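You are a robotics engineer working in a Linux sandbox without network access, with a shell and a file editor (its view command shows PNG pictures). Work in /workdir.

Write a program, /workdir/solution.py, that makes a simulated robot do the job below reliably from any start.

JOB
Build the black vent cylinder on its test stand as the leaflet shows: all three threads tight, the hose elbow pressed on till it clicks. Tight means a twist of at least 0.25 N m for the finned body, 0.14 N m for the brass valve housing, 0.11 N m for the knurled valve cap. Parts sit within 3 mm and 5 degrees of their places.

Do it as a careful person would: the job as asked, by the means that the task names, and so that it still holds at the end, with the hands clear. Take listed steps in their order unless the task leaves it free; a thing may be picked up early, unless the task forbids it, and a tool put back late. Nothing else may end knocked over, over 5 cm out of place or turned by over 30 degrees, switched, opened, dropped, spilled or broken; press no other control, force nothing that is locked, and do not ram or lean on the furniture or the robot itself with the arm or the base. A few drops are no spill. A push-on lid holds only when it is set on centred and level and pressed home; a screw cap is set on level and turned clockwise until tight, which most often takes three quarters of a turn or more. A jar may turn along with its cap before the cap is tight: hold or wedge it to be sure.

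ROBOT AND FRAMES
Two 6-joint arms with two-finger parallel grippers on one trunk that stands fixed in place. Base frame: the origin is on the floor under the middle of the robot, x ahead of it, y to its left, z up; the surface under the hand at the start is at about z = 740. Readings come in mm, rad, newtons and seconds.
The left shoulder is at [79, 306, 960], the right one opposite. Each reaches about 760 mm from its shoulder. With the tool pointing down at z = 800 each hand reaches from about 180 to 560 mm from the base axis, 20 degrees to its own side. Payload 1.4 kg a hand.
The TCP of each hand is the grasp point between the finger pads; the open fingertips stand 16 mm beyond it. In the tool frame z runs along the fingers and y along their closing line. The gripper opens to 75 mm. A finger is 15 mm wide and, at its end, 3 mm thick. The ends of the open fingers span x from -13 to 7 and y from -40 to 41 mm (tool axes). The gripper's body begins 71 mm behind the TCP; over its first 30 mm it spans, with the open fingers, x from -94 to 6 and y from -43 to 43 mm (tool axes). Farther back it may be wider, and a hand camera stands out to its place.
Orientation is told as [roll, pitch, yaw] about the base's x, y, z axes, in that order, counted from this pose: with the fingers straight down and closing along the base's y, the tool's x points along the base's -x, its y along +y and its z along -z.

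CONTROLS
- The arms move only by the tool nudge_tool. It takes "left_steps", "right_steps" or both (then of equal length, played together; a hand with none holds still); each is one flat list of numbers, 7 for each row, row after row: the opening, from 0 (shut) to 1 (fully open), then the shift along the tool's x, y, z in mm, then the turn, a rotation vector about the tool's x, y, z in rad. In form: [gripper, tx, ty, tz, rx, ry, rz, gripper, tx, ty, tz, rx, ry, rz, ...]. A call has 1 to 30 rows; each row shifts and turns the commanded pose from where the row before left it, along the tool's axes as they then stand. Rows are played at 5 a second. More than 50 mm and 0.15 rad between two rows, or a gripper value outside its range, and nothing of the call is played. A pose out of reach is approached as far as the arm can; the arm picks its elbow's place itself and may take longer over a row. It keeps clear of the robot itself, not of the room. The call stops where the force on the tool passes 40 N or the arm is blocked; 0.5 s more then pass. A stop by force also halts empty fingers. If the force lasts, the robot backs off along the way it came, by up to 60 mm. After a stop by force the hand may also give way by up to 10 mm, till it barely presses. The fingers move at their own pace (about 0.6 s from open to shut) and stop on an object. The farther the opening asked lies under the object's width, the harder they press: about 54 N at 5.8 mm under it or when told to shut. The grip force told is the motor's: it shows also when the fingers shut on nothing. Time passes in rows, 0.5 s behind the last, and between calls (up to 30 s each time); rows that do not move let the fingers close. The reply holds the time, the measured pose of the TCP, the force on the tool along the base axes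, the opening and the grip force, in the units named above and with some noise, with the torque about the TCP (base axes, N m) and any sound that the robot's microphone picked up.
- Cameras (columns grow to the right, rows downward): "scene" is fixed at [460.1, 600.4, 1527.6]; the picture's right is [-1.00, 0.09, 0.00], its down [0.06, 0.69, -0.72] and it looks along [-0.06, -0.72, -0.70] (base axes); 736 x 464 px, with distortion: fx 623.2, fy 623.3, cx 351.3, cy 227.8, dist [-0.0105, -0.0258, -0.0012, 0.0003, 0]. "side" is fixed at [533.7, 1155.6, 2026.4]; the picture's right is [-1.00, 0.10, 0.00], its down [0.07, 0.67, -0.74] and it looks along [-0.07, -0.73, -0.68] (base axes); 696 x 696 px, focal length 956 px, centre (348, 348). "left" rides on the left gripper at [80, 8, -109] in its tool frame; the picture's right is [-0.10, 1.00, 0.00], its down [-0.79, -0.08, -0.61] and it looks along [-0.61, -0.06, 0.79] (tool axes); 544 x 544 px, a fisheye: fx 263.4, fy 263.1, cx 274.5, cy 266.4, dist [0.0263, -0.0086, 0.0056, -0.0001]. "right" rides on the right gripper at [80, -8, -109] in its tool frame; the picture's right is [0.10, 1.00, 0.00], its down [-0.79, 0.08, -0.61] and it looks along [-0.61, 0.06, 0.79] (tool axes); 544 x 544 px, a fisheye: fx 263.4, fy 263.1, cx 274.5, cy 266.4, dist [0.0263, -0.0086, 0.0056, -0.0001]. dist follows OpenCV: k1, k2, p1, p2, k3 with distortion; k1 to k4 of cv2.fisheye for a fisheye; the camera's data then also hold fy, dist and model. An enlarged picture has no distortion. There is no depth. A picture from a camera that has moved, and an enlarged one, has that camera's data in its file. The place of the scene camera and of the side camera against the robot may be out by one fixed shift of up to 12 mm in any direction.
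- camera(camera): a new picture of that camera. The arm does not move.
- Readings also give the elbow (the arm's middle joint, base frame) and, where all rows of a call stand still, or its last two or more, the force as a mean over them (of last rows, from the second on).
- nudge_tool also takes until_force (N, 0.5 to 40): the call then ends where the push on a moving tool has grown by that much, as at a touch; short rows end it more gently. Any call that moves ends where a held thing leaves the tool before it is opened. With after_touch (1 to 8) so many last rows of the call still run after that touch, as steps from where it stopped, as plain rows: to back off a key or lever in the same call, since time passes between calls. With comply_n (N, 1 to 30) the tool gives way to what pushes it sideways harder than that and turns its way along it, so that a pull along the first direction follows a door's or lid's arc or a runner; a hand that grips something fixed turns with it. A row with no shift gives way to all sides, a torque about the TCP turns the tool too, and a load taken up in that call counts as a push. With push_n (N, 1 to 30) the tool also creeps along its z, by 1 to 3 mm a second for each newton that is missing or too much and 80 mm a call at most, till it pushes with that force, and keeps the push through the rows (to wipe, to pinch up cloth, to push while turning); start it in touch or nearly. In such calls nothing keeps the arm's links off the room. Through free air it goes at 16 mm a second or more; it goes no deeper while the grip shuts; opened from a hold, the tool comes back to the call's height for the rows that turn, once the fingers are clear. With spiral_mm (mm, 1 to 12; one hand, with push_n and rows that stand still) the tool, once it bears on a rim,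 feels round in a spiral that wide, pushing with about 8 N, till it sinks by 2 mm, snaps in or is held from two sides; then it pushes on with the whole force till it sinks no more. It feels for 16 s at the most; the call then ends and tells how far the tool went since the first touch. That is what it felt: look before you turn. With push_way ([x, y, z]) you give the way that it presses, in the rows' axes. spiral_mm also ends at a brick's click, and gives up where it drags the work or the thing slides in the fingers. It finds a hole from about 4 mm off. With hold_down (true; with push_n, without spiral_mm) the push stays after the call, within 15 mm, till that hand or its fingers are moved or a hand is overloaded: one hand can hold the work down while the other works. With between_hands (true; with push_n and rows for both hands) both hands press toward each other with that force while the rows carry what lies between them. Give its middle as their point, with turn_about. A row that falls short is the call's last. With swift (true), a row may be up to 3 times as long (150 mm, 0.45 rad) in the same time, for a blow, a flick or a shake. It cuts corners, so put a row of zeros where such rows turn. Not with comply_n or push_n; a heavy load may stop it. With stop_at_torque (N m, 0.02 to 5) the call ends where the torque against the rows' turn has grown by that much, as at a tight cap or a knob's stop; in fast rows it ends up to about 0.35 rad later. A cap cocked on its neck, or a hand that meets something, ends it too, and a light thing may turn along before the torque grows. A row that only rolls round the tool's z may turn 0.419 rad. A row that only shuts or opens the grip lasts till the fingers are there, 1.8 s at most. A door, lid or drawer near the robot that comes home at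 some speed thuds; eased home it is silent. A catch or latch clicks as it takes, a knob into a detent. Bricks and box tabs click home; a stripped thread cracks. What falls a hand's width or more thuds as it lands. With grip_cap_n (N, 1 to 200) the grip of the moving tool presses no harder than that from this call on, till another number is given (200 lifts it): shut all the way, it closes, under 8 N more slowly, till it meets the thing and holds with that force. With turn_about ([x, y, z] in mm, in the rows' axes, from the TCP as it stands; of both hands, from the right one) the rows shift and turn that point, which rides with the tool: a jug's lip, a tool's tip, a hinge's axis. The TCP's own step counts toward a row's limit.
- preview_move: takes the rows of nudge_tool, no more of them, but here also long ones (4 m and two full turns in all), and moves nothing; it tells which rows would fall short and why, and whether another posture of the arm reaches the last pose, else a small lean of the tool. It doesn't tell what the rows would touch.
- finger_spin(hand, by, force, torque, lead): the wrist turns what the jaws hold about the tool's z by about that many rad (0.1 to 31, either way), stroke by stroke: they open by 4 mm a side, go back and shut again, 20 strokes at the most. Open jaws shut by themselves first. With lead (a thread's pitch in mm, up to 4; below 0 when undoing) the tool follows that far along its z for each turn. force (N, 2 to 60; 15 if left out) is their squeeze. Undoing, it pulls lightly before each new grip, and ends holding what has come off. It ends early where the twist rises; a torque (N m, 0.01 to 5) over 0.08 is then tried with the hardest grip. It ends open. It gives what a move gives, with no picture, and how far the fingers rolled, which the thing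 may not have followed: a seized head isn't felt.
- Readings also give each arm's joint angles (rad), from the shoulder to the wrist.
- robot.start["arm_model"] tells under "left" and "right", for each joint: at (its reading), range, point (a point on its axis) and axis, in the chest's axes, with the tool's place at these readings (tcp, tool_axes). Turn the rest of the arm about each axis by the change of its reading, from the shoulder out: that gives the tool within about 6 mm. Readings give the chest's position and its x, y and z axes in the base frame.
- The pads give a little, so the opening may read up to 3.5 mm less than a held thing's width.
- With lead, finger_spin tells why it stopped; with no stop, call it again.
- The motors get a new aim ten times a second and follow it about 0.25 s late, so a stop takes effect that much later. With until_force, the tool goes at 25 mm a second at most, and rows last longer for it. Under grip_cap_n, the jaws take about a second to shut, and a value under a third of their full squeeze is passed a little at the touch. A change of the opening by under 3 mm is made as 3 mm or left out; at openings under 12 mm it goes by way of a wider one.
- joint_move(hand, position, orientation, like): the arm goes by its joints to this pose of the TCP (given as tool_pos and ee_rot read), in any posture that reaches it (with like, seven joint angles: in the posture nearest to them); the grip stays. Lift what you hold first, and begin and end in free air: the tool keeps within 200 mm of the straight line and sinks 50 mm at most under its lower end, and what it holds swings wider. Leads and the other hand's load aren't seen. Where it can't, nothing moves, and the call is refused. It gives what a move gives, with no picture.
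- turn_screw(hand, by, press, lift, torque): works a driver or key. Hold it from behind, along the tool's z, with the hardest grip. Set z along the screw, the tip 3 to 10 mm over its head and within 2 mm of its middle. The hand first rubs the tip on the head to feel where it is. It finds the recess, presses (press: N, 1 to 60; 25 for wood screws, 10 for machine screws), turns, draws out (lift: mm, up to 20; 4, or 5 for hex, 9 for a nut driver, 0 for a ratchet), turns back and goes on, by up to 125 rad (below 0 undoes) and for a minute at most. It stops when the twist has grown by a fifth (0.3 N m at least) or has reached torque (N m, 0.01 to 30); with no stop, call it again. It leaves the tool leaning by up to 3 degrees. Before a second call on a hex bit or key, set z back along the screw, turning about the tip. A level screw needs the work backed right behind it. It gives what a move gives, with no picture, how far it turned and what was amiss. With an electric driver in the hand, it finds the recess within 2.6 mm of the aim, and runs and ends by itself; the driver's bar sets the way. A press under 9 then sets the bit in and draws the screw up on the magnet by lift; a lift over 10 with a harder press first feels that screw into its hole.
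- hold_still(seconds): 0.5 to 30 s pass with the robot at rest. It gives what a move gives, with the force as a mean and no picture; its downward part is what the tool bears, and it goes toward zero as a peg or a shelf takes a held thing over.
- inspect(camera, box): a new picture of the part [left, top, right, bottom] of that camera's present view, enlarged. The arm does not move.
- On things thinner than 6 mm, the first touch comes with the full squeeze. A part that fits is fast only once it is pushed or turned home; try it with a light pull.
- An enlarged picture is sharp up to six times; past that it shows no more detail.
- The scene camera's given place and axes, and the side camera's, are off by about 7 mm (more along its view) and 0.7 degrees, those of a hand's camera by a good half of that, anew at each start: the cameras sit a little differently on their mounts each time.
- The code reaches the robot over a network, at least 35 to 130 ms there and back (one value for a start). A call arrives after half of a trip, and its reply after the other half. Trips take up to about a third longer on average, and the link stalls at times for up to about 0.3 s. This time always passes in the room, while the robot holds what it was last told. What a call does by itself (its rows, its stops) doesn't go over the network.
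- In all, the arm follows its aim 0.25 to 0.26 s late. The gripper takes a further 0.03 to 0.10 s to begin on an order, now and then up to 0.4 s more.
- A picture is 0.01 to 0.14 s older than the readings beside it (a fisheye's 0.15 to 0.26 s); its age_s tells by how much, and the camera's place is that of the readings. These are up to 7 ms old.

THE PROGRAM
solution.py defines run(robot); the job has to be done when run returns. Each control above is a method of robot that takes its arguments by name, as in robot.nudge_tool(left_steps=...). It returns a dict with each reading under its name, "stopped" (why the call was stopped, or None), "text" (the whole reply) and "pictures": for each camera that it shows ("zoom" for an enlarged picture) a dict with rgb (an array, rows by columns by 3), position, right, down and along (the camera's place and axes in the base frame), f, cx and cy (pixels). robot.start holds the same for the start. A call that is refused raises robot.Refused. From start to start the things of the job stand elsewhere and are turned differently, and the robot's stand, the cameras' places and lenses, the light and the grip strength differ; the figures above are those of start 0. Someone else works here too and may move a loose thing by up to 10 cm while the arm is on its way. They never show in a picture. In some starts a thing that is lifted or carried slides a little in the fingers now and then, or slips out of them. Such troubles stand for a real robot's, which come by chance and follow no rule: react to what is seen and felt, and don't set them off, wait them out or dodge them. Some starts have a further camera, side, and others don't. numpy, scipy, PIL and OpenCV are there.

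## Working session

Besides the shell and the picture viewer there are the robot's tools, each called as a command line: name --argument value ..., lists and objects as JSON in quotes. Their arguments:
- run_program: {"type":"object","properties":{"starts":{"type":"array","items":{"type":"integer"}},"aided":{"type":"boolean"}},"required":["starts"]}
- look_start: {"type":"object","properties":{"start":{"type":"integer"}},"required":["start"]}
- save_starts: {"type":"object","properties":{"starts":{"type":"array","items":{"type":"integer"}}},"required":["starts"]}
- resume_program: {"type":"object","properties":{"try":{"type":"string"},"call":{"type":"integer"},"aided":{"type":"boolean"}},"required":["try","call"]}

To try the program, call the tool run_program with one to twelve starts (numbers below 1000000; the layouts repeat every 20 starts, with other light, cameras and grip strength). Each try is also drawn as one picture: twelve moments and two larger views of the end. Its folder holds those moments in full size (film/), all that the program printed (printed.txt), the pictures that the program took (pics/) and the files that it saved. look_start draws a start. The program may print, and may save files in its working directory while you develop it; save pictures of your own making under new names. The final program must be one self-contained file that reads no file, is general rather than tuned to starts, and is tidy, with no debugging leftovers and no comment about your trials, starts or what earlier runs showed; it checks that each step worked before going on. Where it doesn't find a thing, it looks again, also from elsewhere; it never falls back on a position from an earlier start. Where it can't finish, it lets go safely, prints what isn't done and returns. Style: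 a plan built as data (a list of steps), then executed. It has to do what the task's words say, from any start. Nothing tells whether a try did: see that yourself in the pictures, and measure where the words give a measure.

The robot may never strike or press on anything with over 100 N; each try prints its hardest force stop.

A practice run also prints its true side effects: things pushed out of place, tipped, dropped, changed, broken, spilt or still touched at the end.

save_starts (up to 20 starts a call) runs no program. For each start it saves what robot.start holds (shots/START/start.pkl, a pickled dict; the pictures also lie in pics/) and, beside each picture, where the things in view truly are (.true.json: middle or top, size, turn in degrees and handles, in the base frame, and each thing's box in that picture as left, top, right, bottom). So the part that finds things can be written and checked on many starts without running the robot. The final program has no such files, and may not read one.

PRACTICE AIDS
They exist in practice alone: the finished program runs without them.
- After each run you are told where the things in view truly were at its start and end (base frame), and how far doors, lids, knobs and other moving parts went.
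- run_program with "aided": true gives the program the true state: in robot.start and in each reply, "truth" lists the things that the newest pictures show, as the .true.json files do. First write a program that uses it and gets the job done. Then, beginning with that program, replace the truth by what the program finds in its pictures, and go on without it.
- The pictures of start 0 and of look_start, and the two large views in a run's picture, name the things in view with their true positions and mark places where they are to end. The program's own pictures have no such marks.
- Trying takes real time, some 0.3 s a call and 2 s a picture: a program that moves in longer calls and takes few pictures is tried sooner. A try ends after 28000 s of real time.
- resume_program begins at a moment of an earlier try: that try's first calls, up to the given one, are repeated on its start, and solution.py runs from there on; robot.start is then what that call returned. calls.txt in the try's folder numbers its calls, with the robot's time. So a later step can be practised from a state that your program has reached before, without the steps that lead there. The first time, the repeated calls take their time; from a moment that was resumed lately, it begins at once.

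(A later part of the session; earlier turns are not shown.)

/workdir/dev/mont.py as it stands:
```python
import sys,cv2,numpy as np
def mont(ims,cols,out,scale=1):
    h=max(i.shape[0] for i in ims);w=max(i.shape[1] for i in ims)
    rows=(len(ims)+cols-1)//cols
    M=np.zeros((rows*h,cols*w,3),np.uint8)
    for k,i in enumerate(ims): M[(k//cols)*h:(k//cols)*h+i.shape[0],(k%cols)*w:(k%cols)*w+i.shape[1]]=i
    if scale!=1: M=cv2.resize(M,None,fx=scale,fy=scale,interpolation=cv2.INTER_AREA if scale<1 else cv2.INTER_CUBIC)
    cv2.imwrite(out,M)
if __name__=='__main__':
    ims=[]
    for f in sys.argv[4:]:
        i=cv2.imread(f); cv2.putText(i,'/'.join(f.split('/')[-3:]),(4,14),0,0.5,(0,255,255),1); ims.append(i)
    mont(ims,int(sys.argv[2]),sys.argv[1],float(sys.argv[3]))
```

```bash
cd /workdir; awk '$1>120' runs/029_start7/log.txt | grep -v ' see .* ok ' | sed -E 's/ +/ /g; s/np.float64//g' | cut -c1-170 | head -150
```

```text
 130 75 FIND cap True [ 561.7 -165. 740. ] err [ 1.7 -2. 0. ] cpu 0.7
 133 75 FIND housing True [457.2 148.4 740. ] err [ 3.2 -0.6 -0.1] cpu 0.9
 135 75 see elbow side NO q=0.12 sh=0.67 d2=2 w2=1 [ 1.9 0. -0.6 0.1 0.1 0.2] err [ 1.7 -1.7 0. ]
 137 75 FIND elbow True [ 471.4 -230.5 740. ] err [ 1.7 -1.5 0. ] cpu 0.7
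 140 75 FIND poppet True [565. 91.5 740. ] err [ 3. -1.5 0. ] cpu 0.7
 143 75 FIND spring True [530. -77.7 740. ] err [ 2. -1.7 0. ] cpu 1.0
 143 75 >> site_stand 
 152 75 >> mount sleeve cpu 13
 161 75 >> pick ('left', 'sleeve', 'lean 0.20 r 258')
 167 92 settle left 2 [ 0.3 1.3 -0.2 0.1 -0.1 -0. ]
 170 95 settle left 1 [ 0.9 0.6 0.2 0.1 -0.1 -0.2]
 178 102 settle left 6 [-0.1 -0.9 0.2 -0.1 -0. -0.1]
 179 103 grip left 52.9
 184 106 < pick [ 6.9 0. 48.5] lean 11.4 roll 0.0 w 52.9 meant [ 7.2 -0. 48.4]
 188 111 < watch [ 2.3 4.5 88.4] tilt [-0. -0.4] guide [0. 0.] in hand [ 7.1 0. 48.5] lean 11.4 roll 0.0 w 52.9
 195 119 settle left 7 [ 0.8 -0.4 1.5 -0.1 -0.3 0.2]
 198 120 < watch [-0.2 1.9 68.4] tilt [ 0.3 -0.2] guide [0. 0.] in hand [ 7.2 0. 48.4] lean 11.4 roll 0.0 w 52.9
 201 123 settle left 3 [ 0.4 -0.3 0.4 0.1 -0.1 -0.2]
 204 124 < watch [-0.7 0.3 62.6] tilt [0.2 0.1] guide [0. 0.] in hand [ 7.2 0. 48.4] lean 11.3 roll 0.0 w 52.9
 205 125 < press ((2.5), 0.0) [-0.4 0. 59.2] tilt [ 0.2 -0.1] F [-4.4 3. -1.3]
 206 127 < press ((2.5), 0) [-1.4 0.3 57.3] tilt [ 0.3 -0.2] F [-0.6 1.6 -1.2]
 207 128 < press ((2.6981272291137657), 0) [-1. 0.9 54.9] tilt [ 0.4 -0.3] F [-0.7 -0.3 -0.5]
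 208 129 < press ((5.116820552421245), 0) [-1.4 0.6 49.2] tilt [ 0.1 -0.1] F [-0.1 0.4 -0.5]
 209 130 < press ((8.0), 0) [-0.9 0.8 40.3] tilt [ 0.2 -0.2] F [-0.5 0.2 -1.5]
 210 132 < press ((8.0), 0) [-0.8 1.2 31.5] tilt [ 0.3 -0.3] F [ 0. 0.3 -1. ]
 211 133 < press ((8.0), 0) [-0.9 1.1 23.1] tilt [ 0.2 -0.3] F [-0.8 0.3 -0.4]
 212 134 < press ((2.5), 0) [-0.7 1.3 21. ] tilt [ 0.1 -0.3] F [-1.5 1. 0. ]
 215 135 < watch [-0.9 1.5 20.8] tilt [ 0.2 -0.3] guide [0. 0.] in hand [ 7.3 0. 48.4] lean 11.4 roll 0.0 w 52.9
 225 141 < check_seat sleeve [-0.3 0.4 20. ] [-0. 0.1]
 225 141 >> mount washer cpu 15
 235 146 >> pick ('left', 'washer', 'lean 0.30 r 484')
 242 156 settle left 3 [ 0.6 0.7 0.7 0. 0.1 -0.1]
 245 159 settle left 1 [ 0.1 -0.4 -1.2 0. 0.1 -0.2]
 253 166 settle left 6 [ 0.2 -0. 1.1 0.2 -0. -0. ]
 254 168 grip left 52.2
 259 171 < pick [-1.2 -0.1 10.5] lean 17.0 roll -0.6 w 52.2 meant [ 0.1 0. 11.5]
 263 178 < watch [ 0.7 5.1 97.3] tilt [-0.3 -0.3] guide [-0. 0.1] in hand [-1.2 -0. 10.4] lean 16.9 roll -0.8 w 52.2
 266 181 settle left 3 [-0.1 0.3 -0.6 0.2 0.1 -0. ]
 269 182 < watch [ 0.1 0.5 82.6] tilt [-0.1 -0.1] guide [-0. 0.1] in hand [-1.2 -0. 10.4] lean 17.0 roll -1.0 w 52.2
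 272 185 settle left 3 [ 0.3 -0.1 0.8 -0. 0.1 -0. ]
 275 186 < watch [-0.2 -0.5 74.2] tilt [ 0. -0.2] guide [-0. 0.1] in hand [-1.2 -0. 10.4] lean 17.0 roll -1.1 w 52.2
 276 188 < press ((2.5), 0.0) [ 0.6 0.4 71.9] tilt [-0. 0.] F [-3.8 1.6 0.2]
 277 189 < press ((2.5), 0) [ 0.9 0. 70.7] tilt [-0. -0.] F [0.2 0.6 0.8]
 278 190 < press ((2.5), 0) [ 1. 0.2 70.2] tilt [0. 0.1] F [ 1. -0.6 2.3]
 279 191 < press ((2.5), 1.0) [ 0.9 0.2 70.2] tilt [-0. -0.] F [-0.7 -1.3 2.9]
 280 192 < press ((2.5), 2.0) [ 0.7 0.2 70.4] tilt [-0. -0.] F [-0.6 1. 3.9]
 281 193 < press ((2.5), 3.0) [ 0.6 0.3 70.1] tilt [-0.2 -0.1] F [ 1.5 -0.3 5.4]
 282 197 < wiggle (3.0,) [-1.4 -0.3 63.1] tilt [0.3 0.3] F [-1.9 0.7 0.6]
 285 198 < watch [-1.2 -0.1 63.1] tilt [1.2 0.4] guide [-0. 0.1] in hand [-1.1 -0. 10.3] lean 17.9 roll -1.2 w 52.2
 287 198 < watch [-0.9 0.1 63.1] tilt [1.4 0.4] guide [0. 0.1] in hand [-1. -0. 10.3] lean 18.1 roll -1.3 w 52.2
 297 203 < check_seat washer [-0.2 -0. 57.7] [ 0. -0.]
 297 203 >> mount body cpu 17
 306 208 >> pick ('left', 'body', 'lean 0.30 r 397')
 311 216 settle left 1 [ 0. -0.9 -1.4 0.4 -0.1 -0. ]
 314 219 settle left 1 [-0.5 -0.5 -0.9 0.4 -0.1 -0.1]
 317 221 settle left 1 [ 0.5 -0.3 -0.8 0.4 -0.2 -0.1]
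 318 222 grip left 55.9
 323 225 < pick [25.8 0.1 95.9] lean 17.1 roll -0.2 w 55.9 meant [26.1 0. 95.6]
 327 230 < watch [-2.7 -2. 92.8] tilt [0.8 0.8] guide [-0.2 0.1] in hand [25.7 0.2 95.9] lean 17.1 roll -0.2 w 55.9
 333 236 settle left 6 [ 0.6 0.3 -0.4 0. -0. 0. ]
 336 237 < watch [-0.3 -0.6 82.4] tilt [-0. 0.] guide [-0.2 0.1] in hand [25.7 0.2 95.8] lean 17.1 roll -0.2 w 55.9
 341 242 settle left 5 [ 0.5 0.1 0.6 -0.1 -0. -0.3]
 344 243 < watch [-0.3 -0.1 74.4] tilt [ 0.1 -0. ] guide [-0.2 0.2] in hand [25.7 0.2 95.8] lean 17.1 roll -0.2 w 55.9
 345 245 < press ((2.5), 0.0) [ 0.1 -0.5 71.2] tilt [-0. -0.1] F [ 1.6 -0.4 -1.3]
 346 246 < press ((2.5), 0) [-0. 0.5 68.8] tilt [-0. -0.1] F [ 1. -1.3 -2.5]
 349 247 < watch [ 0.1 -0.2 68.8] tilt [-0. -0.1] guide [-0.2 0.1] in hand [25.8 0.3 95.8] lean 17.1 roll -0.2 w 55.9
 350 250 < turn (1.0,) [-0.5 0.6 68.1] tilt [-0.2 -0.1] F [-2.6 0.4 4.1]
 360 256 < check_seat body [ 0. 0.1 67.9] [ 0.1 -0. ]
 360 256 >> screw body cpu 20
 361 260 < plan_strokes left [ 0.2 -2.1 1.1 1.3]
 369 269 settle right 2 [ 0.3 -0.1 -0.1 0. 0.2 -0.2]
 370 270 settle right 1 [ 1.2 -0.3 -0.9 0.2 0.1 -0.1]
 371 272 settle right 1 [ 1.3 0.2 -0.1 0.1 -0. 0. ]
 372 273 grip right 52.9
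 380 280 settle left 1 [-2.1 -0.5 1.5 -0.1 0.1 -0.2]
 384 286 settle left 2 [-0.6 -0.6 1. -0.2 0.1 0. ]
 385 288 grip left 33.4
 387 295 < stroke 3.10 False [ 0.1 0.1 68. ] [ 0. -0.1] Mz 0.06 w 33.4
 393 304 settle left 3 [-1. 0.5 0.8 0.3 -0. -0.2]
 394 306 grip left 33.1
 396 313 < stroke 2.99 False [ 0.1 0.1 66.7] [ 0.4 -0.3] Mz 0.06 w 33.1
 401 322 settle left 2 [-1.1 0.8 0.7 0.3 0.1 -0.1]
 402 323 grip left 33.1
 404 330 < stroke 2.87 False [ 0.1 0.1 65.6] [ 0.4 -0.3] Mz 0.05 w 33.1
 411 340 settle left 4 [ 0.7 -0.5 0.9 -0.1 -0.2 0. ]
 412 342 grip left 33.1
 414 349 < stroke 3.11 False [ 0.1 0.1 64.9] [ 0.3 -0.3] Mz 0.07 w 33.1
 420 358 settle left 3 [ 0.3 -0.5 0.4 -0.3 0. -0.1]
 421 360 grip left 33.4
 425 375 < stroke 2.94 False [ 0.1 0.1 63.8] [ 0.1 -0.5] Mz 0.04 w 33.4
 431 385 settle left 3 [ 0.4 0.3 0.3 -0. -0.1 -0.2]
 432 386 grip left 33.4
 436 402 < stroke 3.13 False [ 0.1 0.1 62.6] [ 0.1 -0.5] Mz 0.05 w 33.4
 440 410 settle left 1 [ 0.5 -0.3 -0.4 0.2 -0.1 0.2]
 441 412 grip left 33.1
 443 420 ! stopped in row 4 (left hand): the torque grew by the amount asked; the commanded pose is now the measured one []
 445 422 < stroke 1.50 True [ 0.1 0.1 62.3] [ 0.2 -0.3] Mz -0.1 w 32.9
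 451 430 settle left 3 [ 0.7 -1.3 0. 0.3 -0.1 -0.1]
 452 431 grip left 33.4
 453 438 ! stopped in row 30 (left hand): the held thing left the tool; the commanded pose is now the measured one []
 455 440 < stroke 1.45 False [ 0.1 0.1 62.2] [ 0.4 -0. ] Mz 0.01 w 0.0
 461 448 settle left 3 [-0.2 0.4 0.6 -0.2 0.1 -0.2]
 462 449 grip left 33.1
 466 466 < stroke 2.97 False [ 0.1 0.1 61.9] [-0. 0.1] Mz 0.76 w 33.1
 471 475 settle left 2 [-0.4 0.7 -0.1 0.2 -0.2 -0.4]
 472 476 grip left 33.4
 475 494 ! stopped in row 3 (left hand): the torque grew by the amount asked; the commanded pose is now the measured one []
 477 496 < stroke 2.96 True [ 0.1 0.1 61.3] [ 0.2 -0.4] Mz -0.03 w 32.9
 487 510 settle left 7 [ 0.6 -0.2 0.1 -0.2 -0.3 0. ]
 488 511 grip left 33.1
 490 524 ! stopped in row 29 (left hand): the force on the tool passed its limit at 40 N (the readings are from after the stop); the commanded pose is now the measured on
 492 526 < stroke 2.71 False [ 0.1 0.1 61.6] [ 0.3 -0.2] Mz -0.02 w 33.4
 497 534 settle left 2 [-0.9 0.8 0.8 0.1 0. -0.1]
 498 535 grip left 33.4
 500 550 ! stopped in row 26 (left hand): the torque grew by the amount asked; the commanded pose is now the measured one []
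 502 552 < stroke 2.58 True [ 0.1 0.1 61.9] [ 0.4 -0.2] Mz 0.0 w 33.1
 520 566 < check_seat body [ 0. 0.1 62. ] [ 0.1 -0.2]
 520 566 >> mount housing cpu 24
 529 576 >> pick ('left', 'housing', 'lean 0.30 r 437')
 535 586 settle left 2 [ 1.1 -2.1 0.7 -0.4 -0.1 -0.1]
 538 588 settle left 1 [ 0.3 -1.7 -0.7 -0.3 -0. -0.1]
 546 595 settle left 6 [ 0.5 0.3 0.9 0.2 -0.1 0.2]
 547 597 grip left 23.2
 553 599 < pick [ 5.2 -0.1 28.2] lean 16.9 roll -0.2 w 23.2 meant [ 5.1 -0. 27.8]
 557 606 < watch [ 1.4 1.9 150.6] tilt [-0.3 -0.5] guide [-0. -0.1] in hand [ 5.1 -0.1 28.2] lean 16.8 roll -0.2 w 23.2
 559 609 settle left 2 [ 0.4 0.2 0.5 -0. -0.2 0. ]
 562 610 < watch [ 0.4 -0.4 132.4] tilt [0.1 0. ] guide [ 0. -0.1] in hand [ 5. -0.1 28.2] lean 16.7 roll -0.1 w 23.2
 565 613 settle left 3 [ 0.4 -0.1 0.9 -0.1 -0.1 0. ]
 568 614 < watch [ 0.1 -0.7 124.9] tilt [ 0.1 -0.1] guide [ 0.1 -0.1] in hand [ 4.9 -0.1 28.3] lean 16.6 roll -0.1 w 23.2
 569 616 < press ((2.5), 0.0) [ -0. 0.7 124.2] tilt [ 0. -0.2] F [-0.2 -1.4 0.5]
 570 617 < press ((2.5), 1.0) [ -0.1 0.4 121.3] tilt [-0. 0.1] F [0.7 0. 1.5]
 571 618 < press ((2.5), 0.0) [ 0.2 0.3 120.3] tilt [-0.1 0.1] F [ 0.6 -0.7 0.9]
 572 619 < press ((2.5), 0) [ -0. 0.4 118.4] tilt [-0.1 0.1] F [ 1. -1. -0.1]
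 573 620 < press ((2.5), 0) [ 0.7 0.5 117.3] tilt [-0. -0.1] F [-0.7 1.1 -0.2]
 576 621 < watch [ -0.1 0.4 117.4] tilt [-0. -0.4] guide [ 0.4 -0.1] in hand [ 5. -0.1 28.2] lean 16.5 roll -0.1 w 23.2
 577 625 < turn (1.0,) [ 0.4 0.3 117.3] tilt [ 0.2 -0.1] F [-2.4 0.9 1.2]
 587 630 < check_seat housing [ 0.1 0. 117. ] [-0.1 -0. ]
 587 630 >> screw housing cpu 27
 588 634 < plan_strokes left [ 0.2 -2.1 1.1 1. ]
 597 644 settle right 2 [ 0.5 -0.6 -0.8 0.1 -0. 0.7]
 598 646 settle right 1 [-0.4 0.6 0.3 0.1 0. 0.7]
 599 647 settle right 1 [-0.6 0.9 1.2 0.2 -0.1 0.7]
 600 648 grip right 57.3
 606 654 settle left 1 [ 1. 1.3 -0.6 0.2 -0.1 -0.2]
 609 658 settle left 1 [ 0.3 0.8 -0.5 0.3 -0.2 0.3]
 610 659 grip left 23.2
 612 665 < stroke 2.14 False [ 0.1 0. 117.2] [-0. 0.] Mz 0.06 w 23.2
 617 672 settle left 2 [ 0. 0.9 1.4 0.1 -0.3 0.1]
 618 674 grip left 23.2
 620 680 < stroke 2.15 False [ 0.1 0. 116.8] [ 0.1 -0. ] Mz 0.05 w 23.2
```

View /workdir/runs/029_start7/film.png

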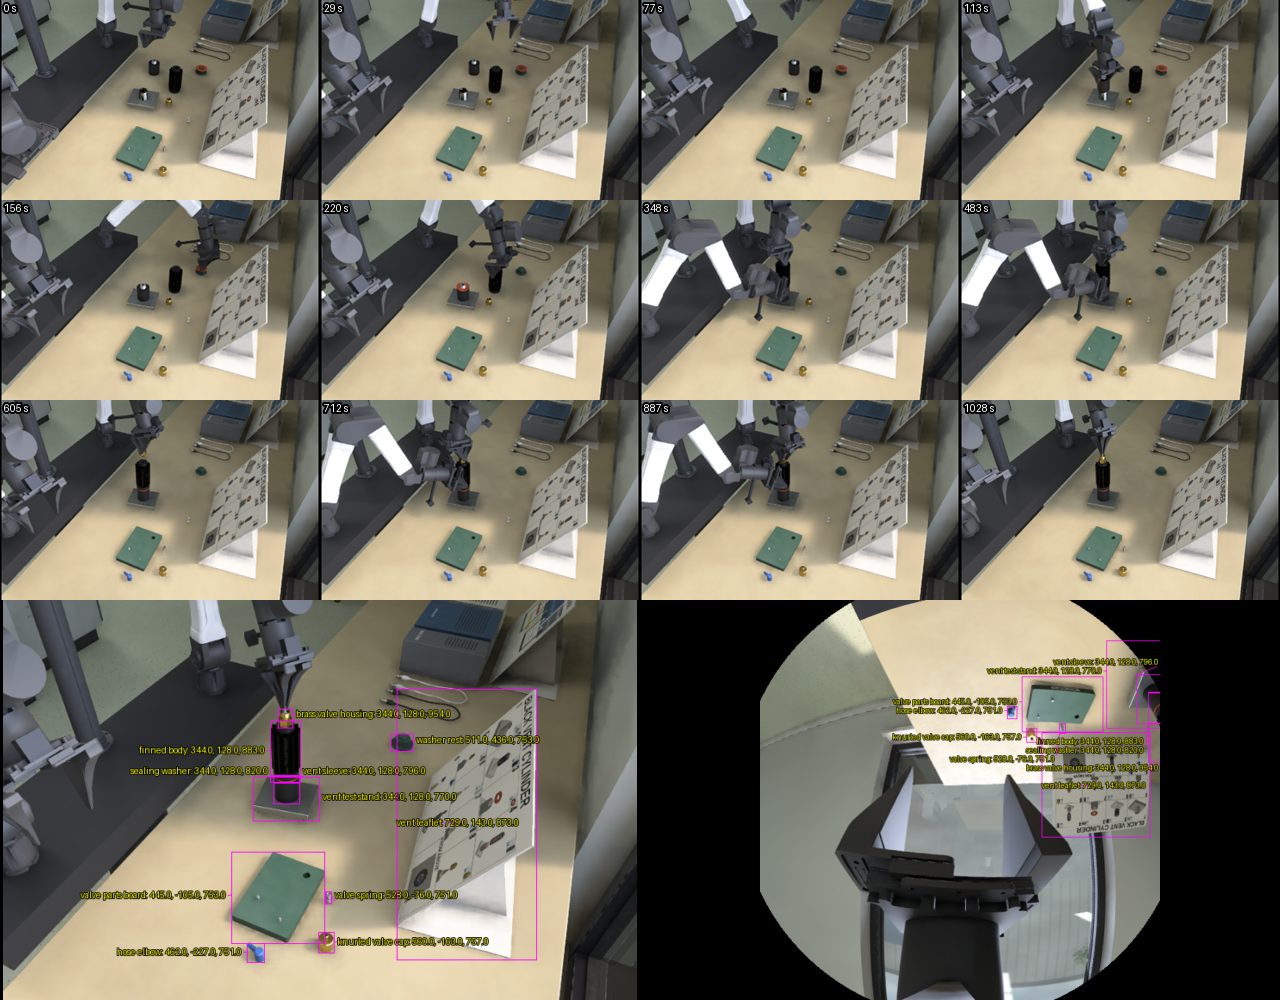

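```bash
cd /workdir; cat > dev/lg.sh <<'E'
# usage: lg.sh run from to [exclude-regex]
awk -v a=$2 -v b=$3 '$1>=a && $1<=b' /workdir/runs/$1*/log.txt | grep -vE "${4:- see .* ok |settle|grip }" | sed -E 's/ +/ /g; s/np.float64//g; s/\[ /[/g; s/; the commanded.*//; s/([0-9]\.[0-9]{2})[0-9]+/\1/g' | cut -c1-170
E
sh dev/lg.sh 029 620 900
```

```text
 620 680 < stroke 2.15 False [0.1 0. 116.8] [0.1 -0. ] Mz 0.05 w 23.2
 629 699 < stroke 3.11 False [0.1 0. 116.5] [0.3 0. ] Mz 0.08 w 23.2
 637 713 < stroke 2.15 False [0.1 -0. 115.9] [0.2 0.1] Mz 0.04 w 23.2
 644 730 < stroke 3.11 False [0.1 -0. 115.5] [0.3 0.1] Mz 0.07 w 23.2
 653 745 < stroke 2.15 False [0.1 -0. 114.9] [0.3 0.2] Mz 0.09 w 23.2
 660 762 < stroke 3.09 False [0.1 -0. 114.4] [0.4 0.3] Mz 0.28 w 23.2
 667 778 ! stopped in row 4 (left hand): the held thing left the tool
 669 780 < stroke 1.62 False [0.1 -0. 113.9] [0.5 0.3] Mz -0.01 w 0.0
 678 798 ! stopped in row 7 (left hand): the held thing left the tool
 680 801 < stroke 1.76 False [0.1 -0. 113.8] [0.4 0.9] Mz -0.01 w 0.0
 688 819 ! stopped in row 3 (left hand): the held thing left the tool
 690 821 < stroke 1.56 False [0.1 -0. 113.8] [0.5 1.1] Mz 0.09 w 0.0
 699 838 ! stopped in row 4 (left hand): the torque grew by the amount asked
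 701 841 < stroke 1.47 True [0.1 -0. 113.7] [0. 1.1] Mz -0.02 w 23.5
 710 857 ! stopped in row 3 (left hand): the held thing left the tool
 712 860 < stroke 1.56 False [0.1 -0. 113.6] [0.1 0.7] Mz 0.0 w 0.0
 719 872 ! stopped in row 19 (left hand): the held thing left the tool
 721 875 < stroke 0.86 False [0.1 -0. 113.5] [-0.2 0.7] Mz -0.04 w 0.0
 728 889 ! stopped in row 8 (left hand): the held thing left the tool
 730 892 < stroke 1.79 False [0.1 -0. 113.4] [-0.5 0.2] Mz 0.03 w 0.0
 736 903 ! stopped in row 18 (left hand): the held thing left the tool
 738 906 < stroke 0.81 False [0.1 -0. 113.3] [-0.4 0.6] Mz 0.02 w 0.0
 746 921 ! stopped in row 6 (left hand): the held thing left the tool
 748 923 < stroke 1.69 False [0.1 -0. 113.4] [-0.8 0.2] Mz 0.08 w 0.0
 755 936 ! stopped in row 18 (left hand): the torque grew by the amount asked
 757 938 < stroke 0.67 True [0.1 -0. 113.4] [-0.9 0.6] Mz -0.05 w 0.0
 775 952 < check_seat housing [-0. -0. 113.5] [-0.1 -0.1]
 775 952 >> mount poppet cpu 31
 783 962 >> pick ('left', 'poppet', 'lean 0.40 r 558')
 813 994 < pick [5.9 -0.1 26.3] lean 22.7 roll -0.0 w 3.9 meant [8. -0. 29.3]
 817 1001 < watch [-6.7 -1.3 69.2] tilt [0.5 -0.1] guide [-0.1 0.1] in hand [5.6 -0.1 26. ] lean 22.6 roll -0.0 w 3.9
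 823 1005 < watch [-0.5 0.1 48.5] tilt [0.1 0. ] guide [-0.2 0. ] in hand [5.5 -0.2 26. ] lean 22.6 roll -0.0 w 3.9
 831 1010 < watch [0.1 0.6 40.2] tilt [-2.9 0.8] guide [-0.2 0.1] in hand [5.8 -0.2 25.9] lean 25.4 roll -0.0 w 3.9
 836 1012 < watch [0.8 0.4 41.5] tilt [-2.2 0.6] guide [-0.2 0.1] in hand [6. -0.2 25.8] lean 27.3 roll -0.1 w 3.9
 842 1016 < watch [-0.1 0.3 41. ] tilt [-0.2 0.1] guide [-0.2 0.1] in hand [6. -0.2 25.7] lean 27.7 roll -0.3 w 3.9
 843 1018 < press ((2.5), 0.0) [0.8 0.2 38.7] tilt [0.1 -0.1] F [1.4 -1.3 0.7]
 844 1019 < press ((2.5), 0) [0.3 -0.3 37.2] tilt [0.2 -0.1] F [0.9 -0.8 1.7]
 845 1020 < press ((2.5), 0) [0.4 -0.3 35.3] tilt [0.2 -0.1] F [2. -1.2 1.5]
 846 1021 < press ((2.67), 0) [0.1 0. 34.6] tilt [0.2 -0.1] F [-0.1 0.5 0.3]
 847 1022 < press ((3.43), 0.5) [0.6 0.5 32.4] tilt [0.2 -0. ] F [1.3 -0.4 1.6]
 848 1023 < press ((3.43), 0) [-0.4 -0. 31.2] tilt [0.4 -0.1] F [0. -0.5 1.5]
 849 1024 < press ((2.5), 0) [-0.4 -0.3 31.2] tilt [0.3 -0. ] F [0.6 0.7 1.7]
 850 1025 < press ((2.5), 0.5) [0.1 -0.3 29.8] tilt [0. -0.1] F [0.3 -0.6 0.3]
 851 1026 < press ((2.5), 0) [-0.2 -0.2 29.2] tilt [-0.1 -0. ] F [0.3 -0.5 -0.3]
 852 1027 < press ((2.5), 0.5) [0.2 0.1 28.5] tilt [-0.2 0.2] F [0.9 -0.5 0.7]
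 854 1028 TROUBLE in watch the poppet does not show in the fingers
 854 1028 TROUBLE in mount the poppet does not show in the fingers
```

```bash
cd /workdir; sh dev/lg.sh 029 783 842 'watch'; python dev/mont.py tmp/a.png 6 0.85 $(ls runs/029_start7/s0*poppet*.jpg | tail -17)
```

```text
 783 962 see spring right ok q=0.70 sh=1.00 d2=1 w2=1 [0.9 -1.1 1.3 -0.1 -0.1 -0.2] err [1.5 -2.2 0. ]
 783 962 >> pick ('left', 'poppet', 'lean 0.40 r 558')
 787 971 see poppet left ok q=0.76 sh=1.00 d2=4 w2=1 [-1.6 1.6 1. -0.1 -0. 0.1] err [4. -2.6 0. ]
 790 974 settle left 3 [-0.4 -0. 0.7 0. -0. -0.2]
 792 975 see poppet left ok q=0.72 sh=1.00 d2=0 w2=0 [-0.6 0.2 -0.6 -0. 0. 0.1] err [4. -2.8 0. ]
 799 982 settle left 7 [0.3 -1. 0.8 -0. -0.1 0.1]
 801 983 see poppet left ok q=0.79 sh=1.00 d2=1 w2=0 [0.8 0.4 -0.5 -0.1 0. -0. ] err [4.2 -2.7 0. ]
 806 989 settle left 5 [-0.2 0.2 0.6 -0. -0.2 -0.3]
 807 991 grip left 3.9
 810 994 see poppet scene ok q=0.61 sh=0.40 d2=1 w2=0 [-0.5 -1.1 -0.5 0.3 -0.1 0.1] err [3.5 -0.5 -0.4]
 811 994 see poppet side ok q=0.64 sh=0.36 d2=1 w2=1 [0.5 -1.6 0.2 1.2 -0.3 0.5] err [3.6 -1.2 0.3]
 812 994 see poppet left ok q=0.51 sh=0.24 d2=5 w2=1 [-0. 1.6 0.9 -0.9 0.1 0.1] err [4. -1.7 1.2]
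 813 994 see poppet right ok q=0.52 sh=0.51 d2=2 w2=1 [-0.4 -1.3 -0.9 -0.9 0.1 0.1] err [3.9 -1.8 0.9]
 813 994 < pick [5.9 -0.1 26.3] lean 22.7 roll -0.0 w 3.9 meant [8. -0. 29.3]
 816 1001 see housing left ok q=0.87 sh=0.85 d2=2 w2=2 [0.1 0.3 -0.3 -0.5 -1.4 0.7] err [3.4 -0.5 0.2]
 817 1001 see poppet left ok q=0.63 sh=0.24 d2=1 w2=1 [-0.2 0.4 1. -1.9 0.1 0.1] err [3.9 -1.3 0.6]
 820 1004 settle left 3 [-0.1 0.7 -0.5 -0. 0.1 -0. ]
 822 1005 see housing left ok q=0.86 sh=0.80 d2=2 w2=1 [-0.6 0.3 0.3 -0.5 -0.9 0.7] err [3.4 -0.7 0.3]
 823 1005 see poppet left ok q=0.69 sh=0.24 d2=1 w2=1 [-0.1 0.1 1.2 -1.8 0.1 0. ] err [3.6 -0.9 0.9]
 826 1008 settle left 3 [-0.2 0.2 0.7 0. -0. 0.3]
 828 1010 see housing left ok q=0.83 sh=0.73 d2=1 w2=1 [0.5 0.1 0.3 -0.5 -0.8 0.4] err [3.4 -0.6 0.3]
 829 1010 see poppet scene ok q=0.63 sh=0.50 d2=2 w2=2 [-0.4 -0.4 0. 7.5 -1.7 2.4] err [3.6 -1.5 0.5]
 830 1010 see poppet side ok q=0.60 sh=0.33 d2=0 w2=2 [0.1 -0.3 0.2 5.6 -1.4 1.6] err [3.5 -1.5 0.5]
 831 1010 see poppet left ok q=0.58 sh=0.25 d2=0 w2=0 [-0. 0.1 0.5 -1.7 0.1 -0. ] err [3.5 -1.5 0.5]
 832 1011 settle left 1 [0.1 -0.4 -0.7 -0.1 -0.3 0.1]
 834 1012 see housing left ok q=0.83 sh=0.74 d2=2 w2=1 [0.8 0.3 -0. -0.5 -0.9 0.3] err [3.4 -0.6 0.3]
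 835 1012 see poppet scene ok q=0.65 sh=0.52 d2=1 w2=2 [-0.3 -0.4 0.3 5.5 -0.5 1. ] err [3.8 -1. 0.3]
 836 1012 see poppet side ok q=0.59 sh=0.32 d2=0 w2=1 [0.1 -0.4 0.5 4.9 -1.3 1.4] err [3.8 -1. 0.4]
 838 1015 settle left 2 [0.1 0.3 0.1 0.2 0. 0.2]
 840 1016 see housing left ok q=0.82 sh=0.72 d2=1 w2=1 [-0.3 0.1 0.3 -0.5 -0.9 0.3] err [3.4 -0.6 0.3]
 841 1016 see poppet scene ok q=0.62 sh=0.53 d2=1 w2=2 [0. -0.3 -0.3 4.2 0.5 -0.2] err [4.4 -1.9 0.4]
 842 1016 see poppet side ok q=0.65 sh=0.31 d2=0 w2=1 [-0. -0.4 0.5 5.4 -1.1 1.2] err [4.3 -2. 0.9]
```

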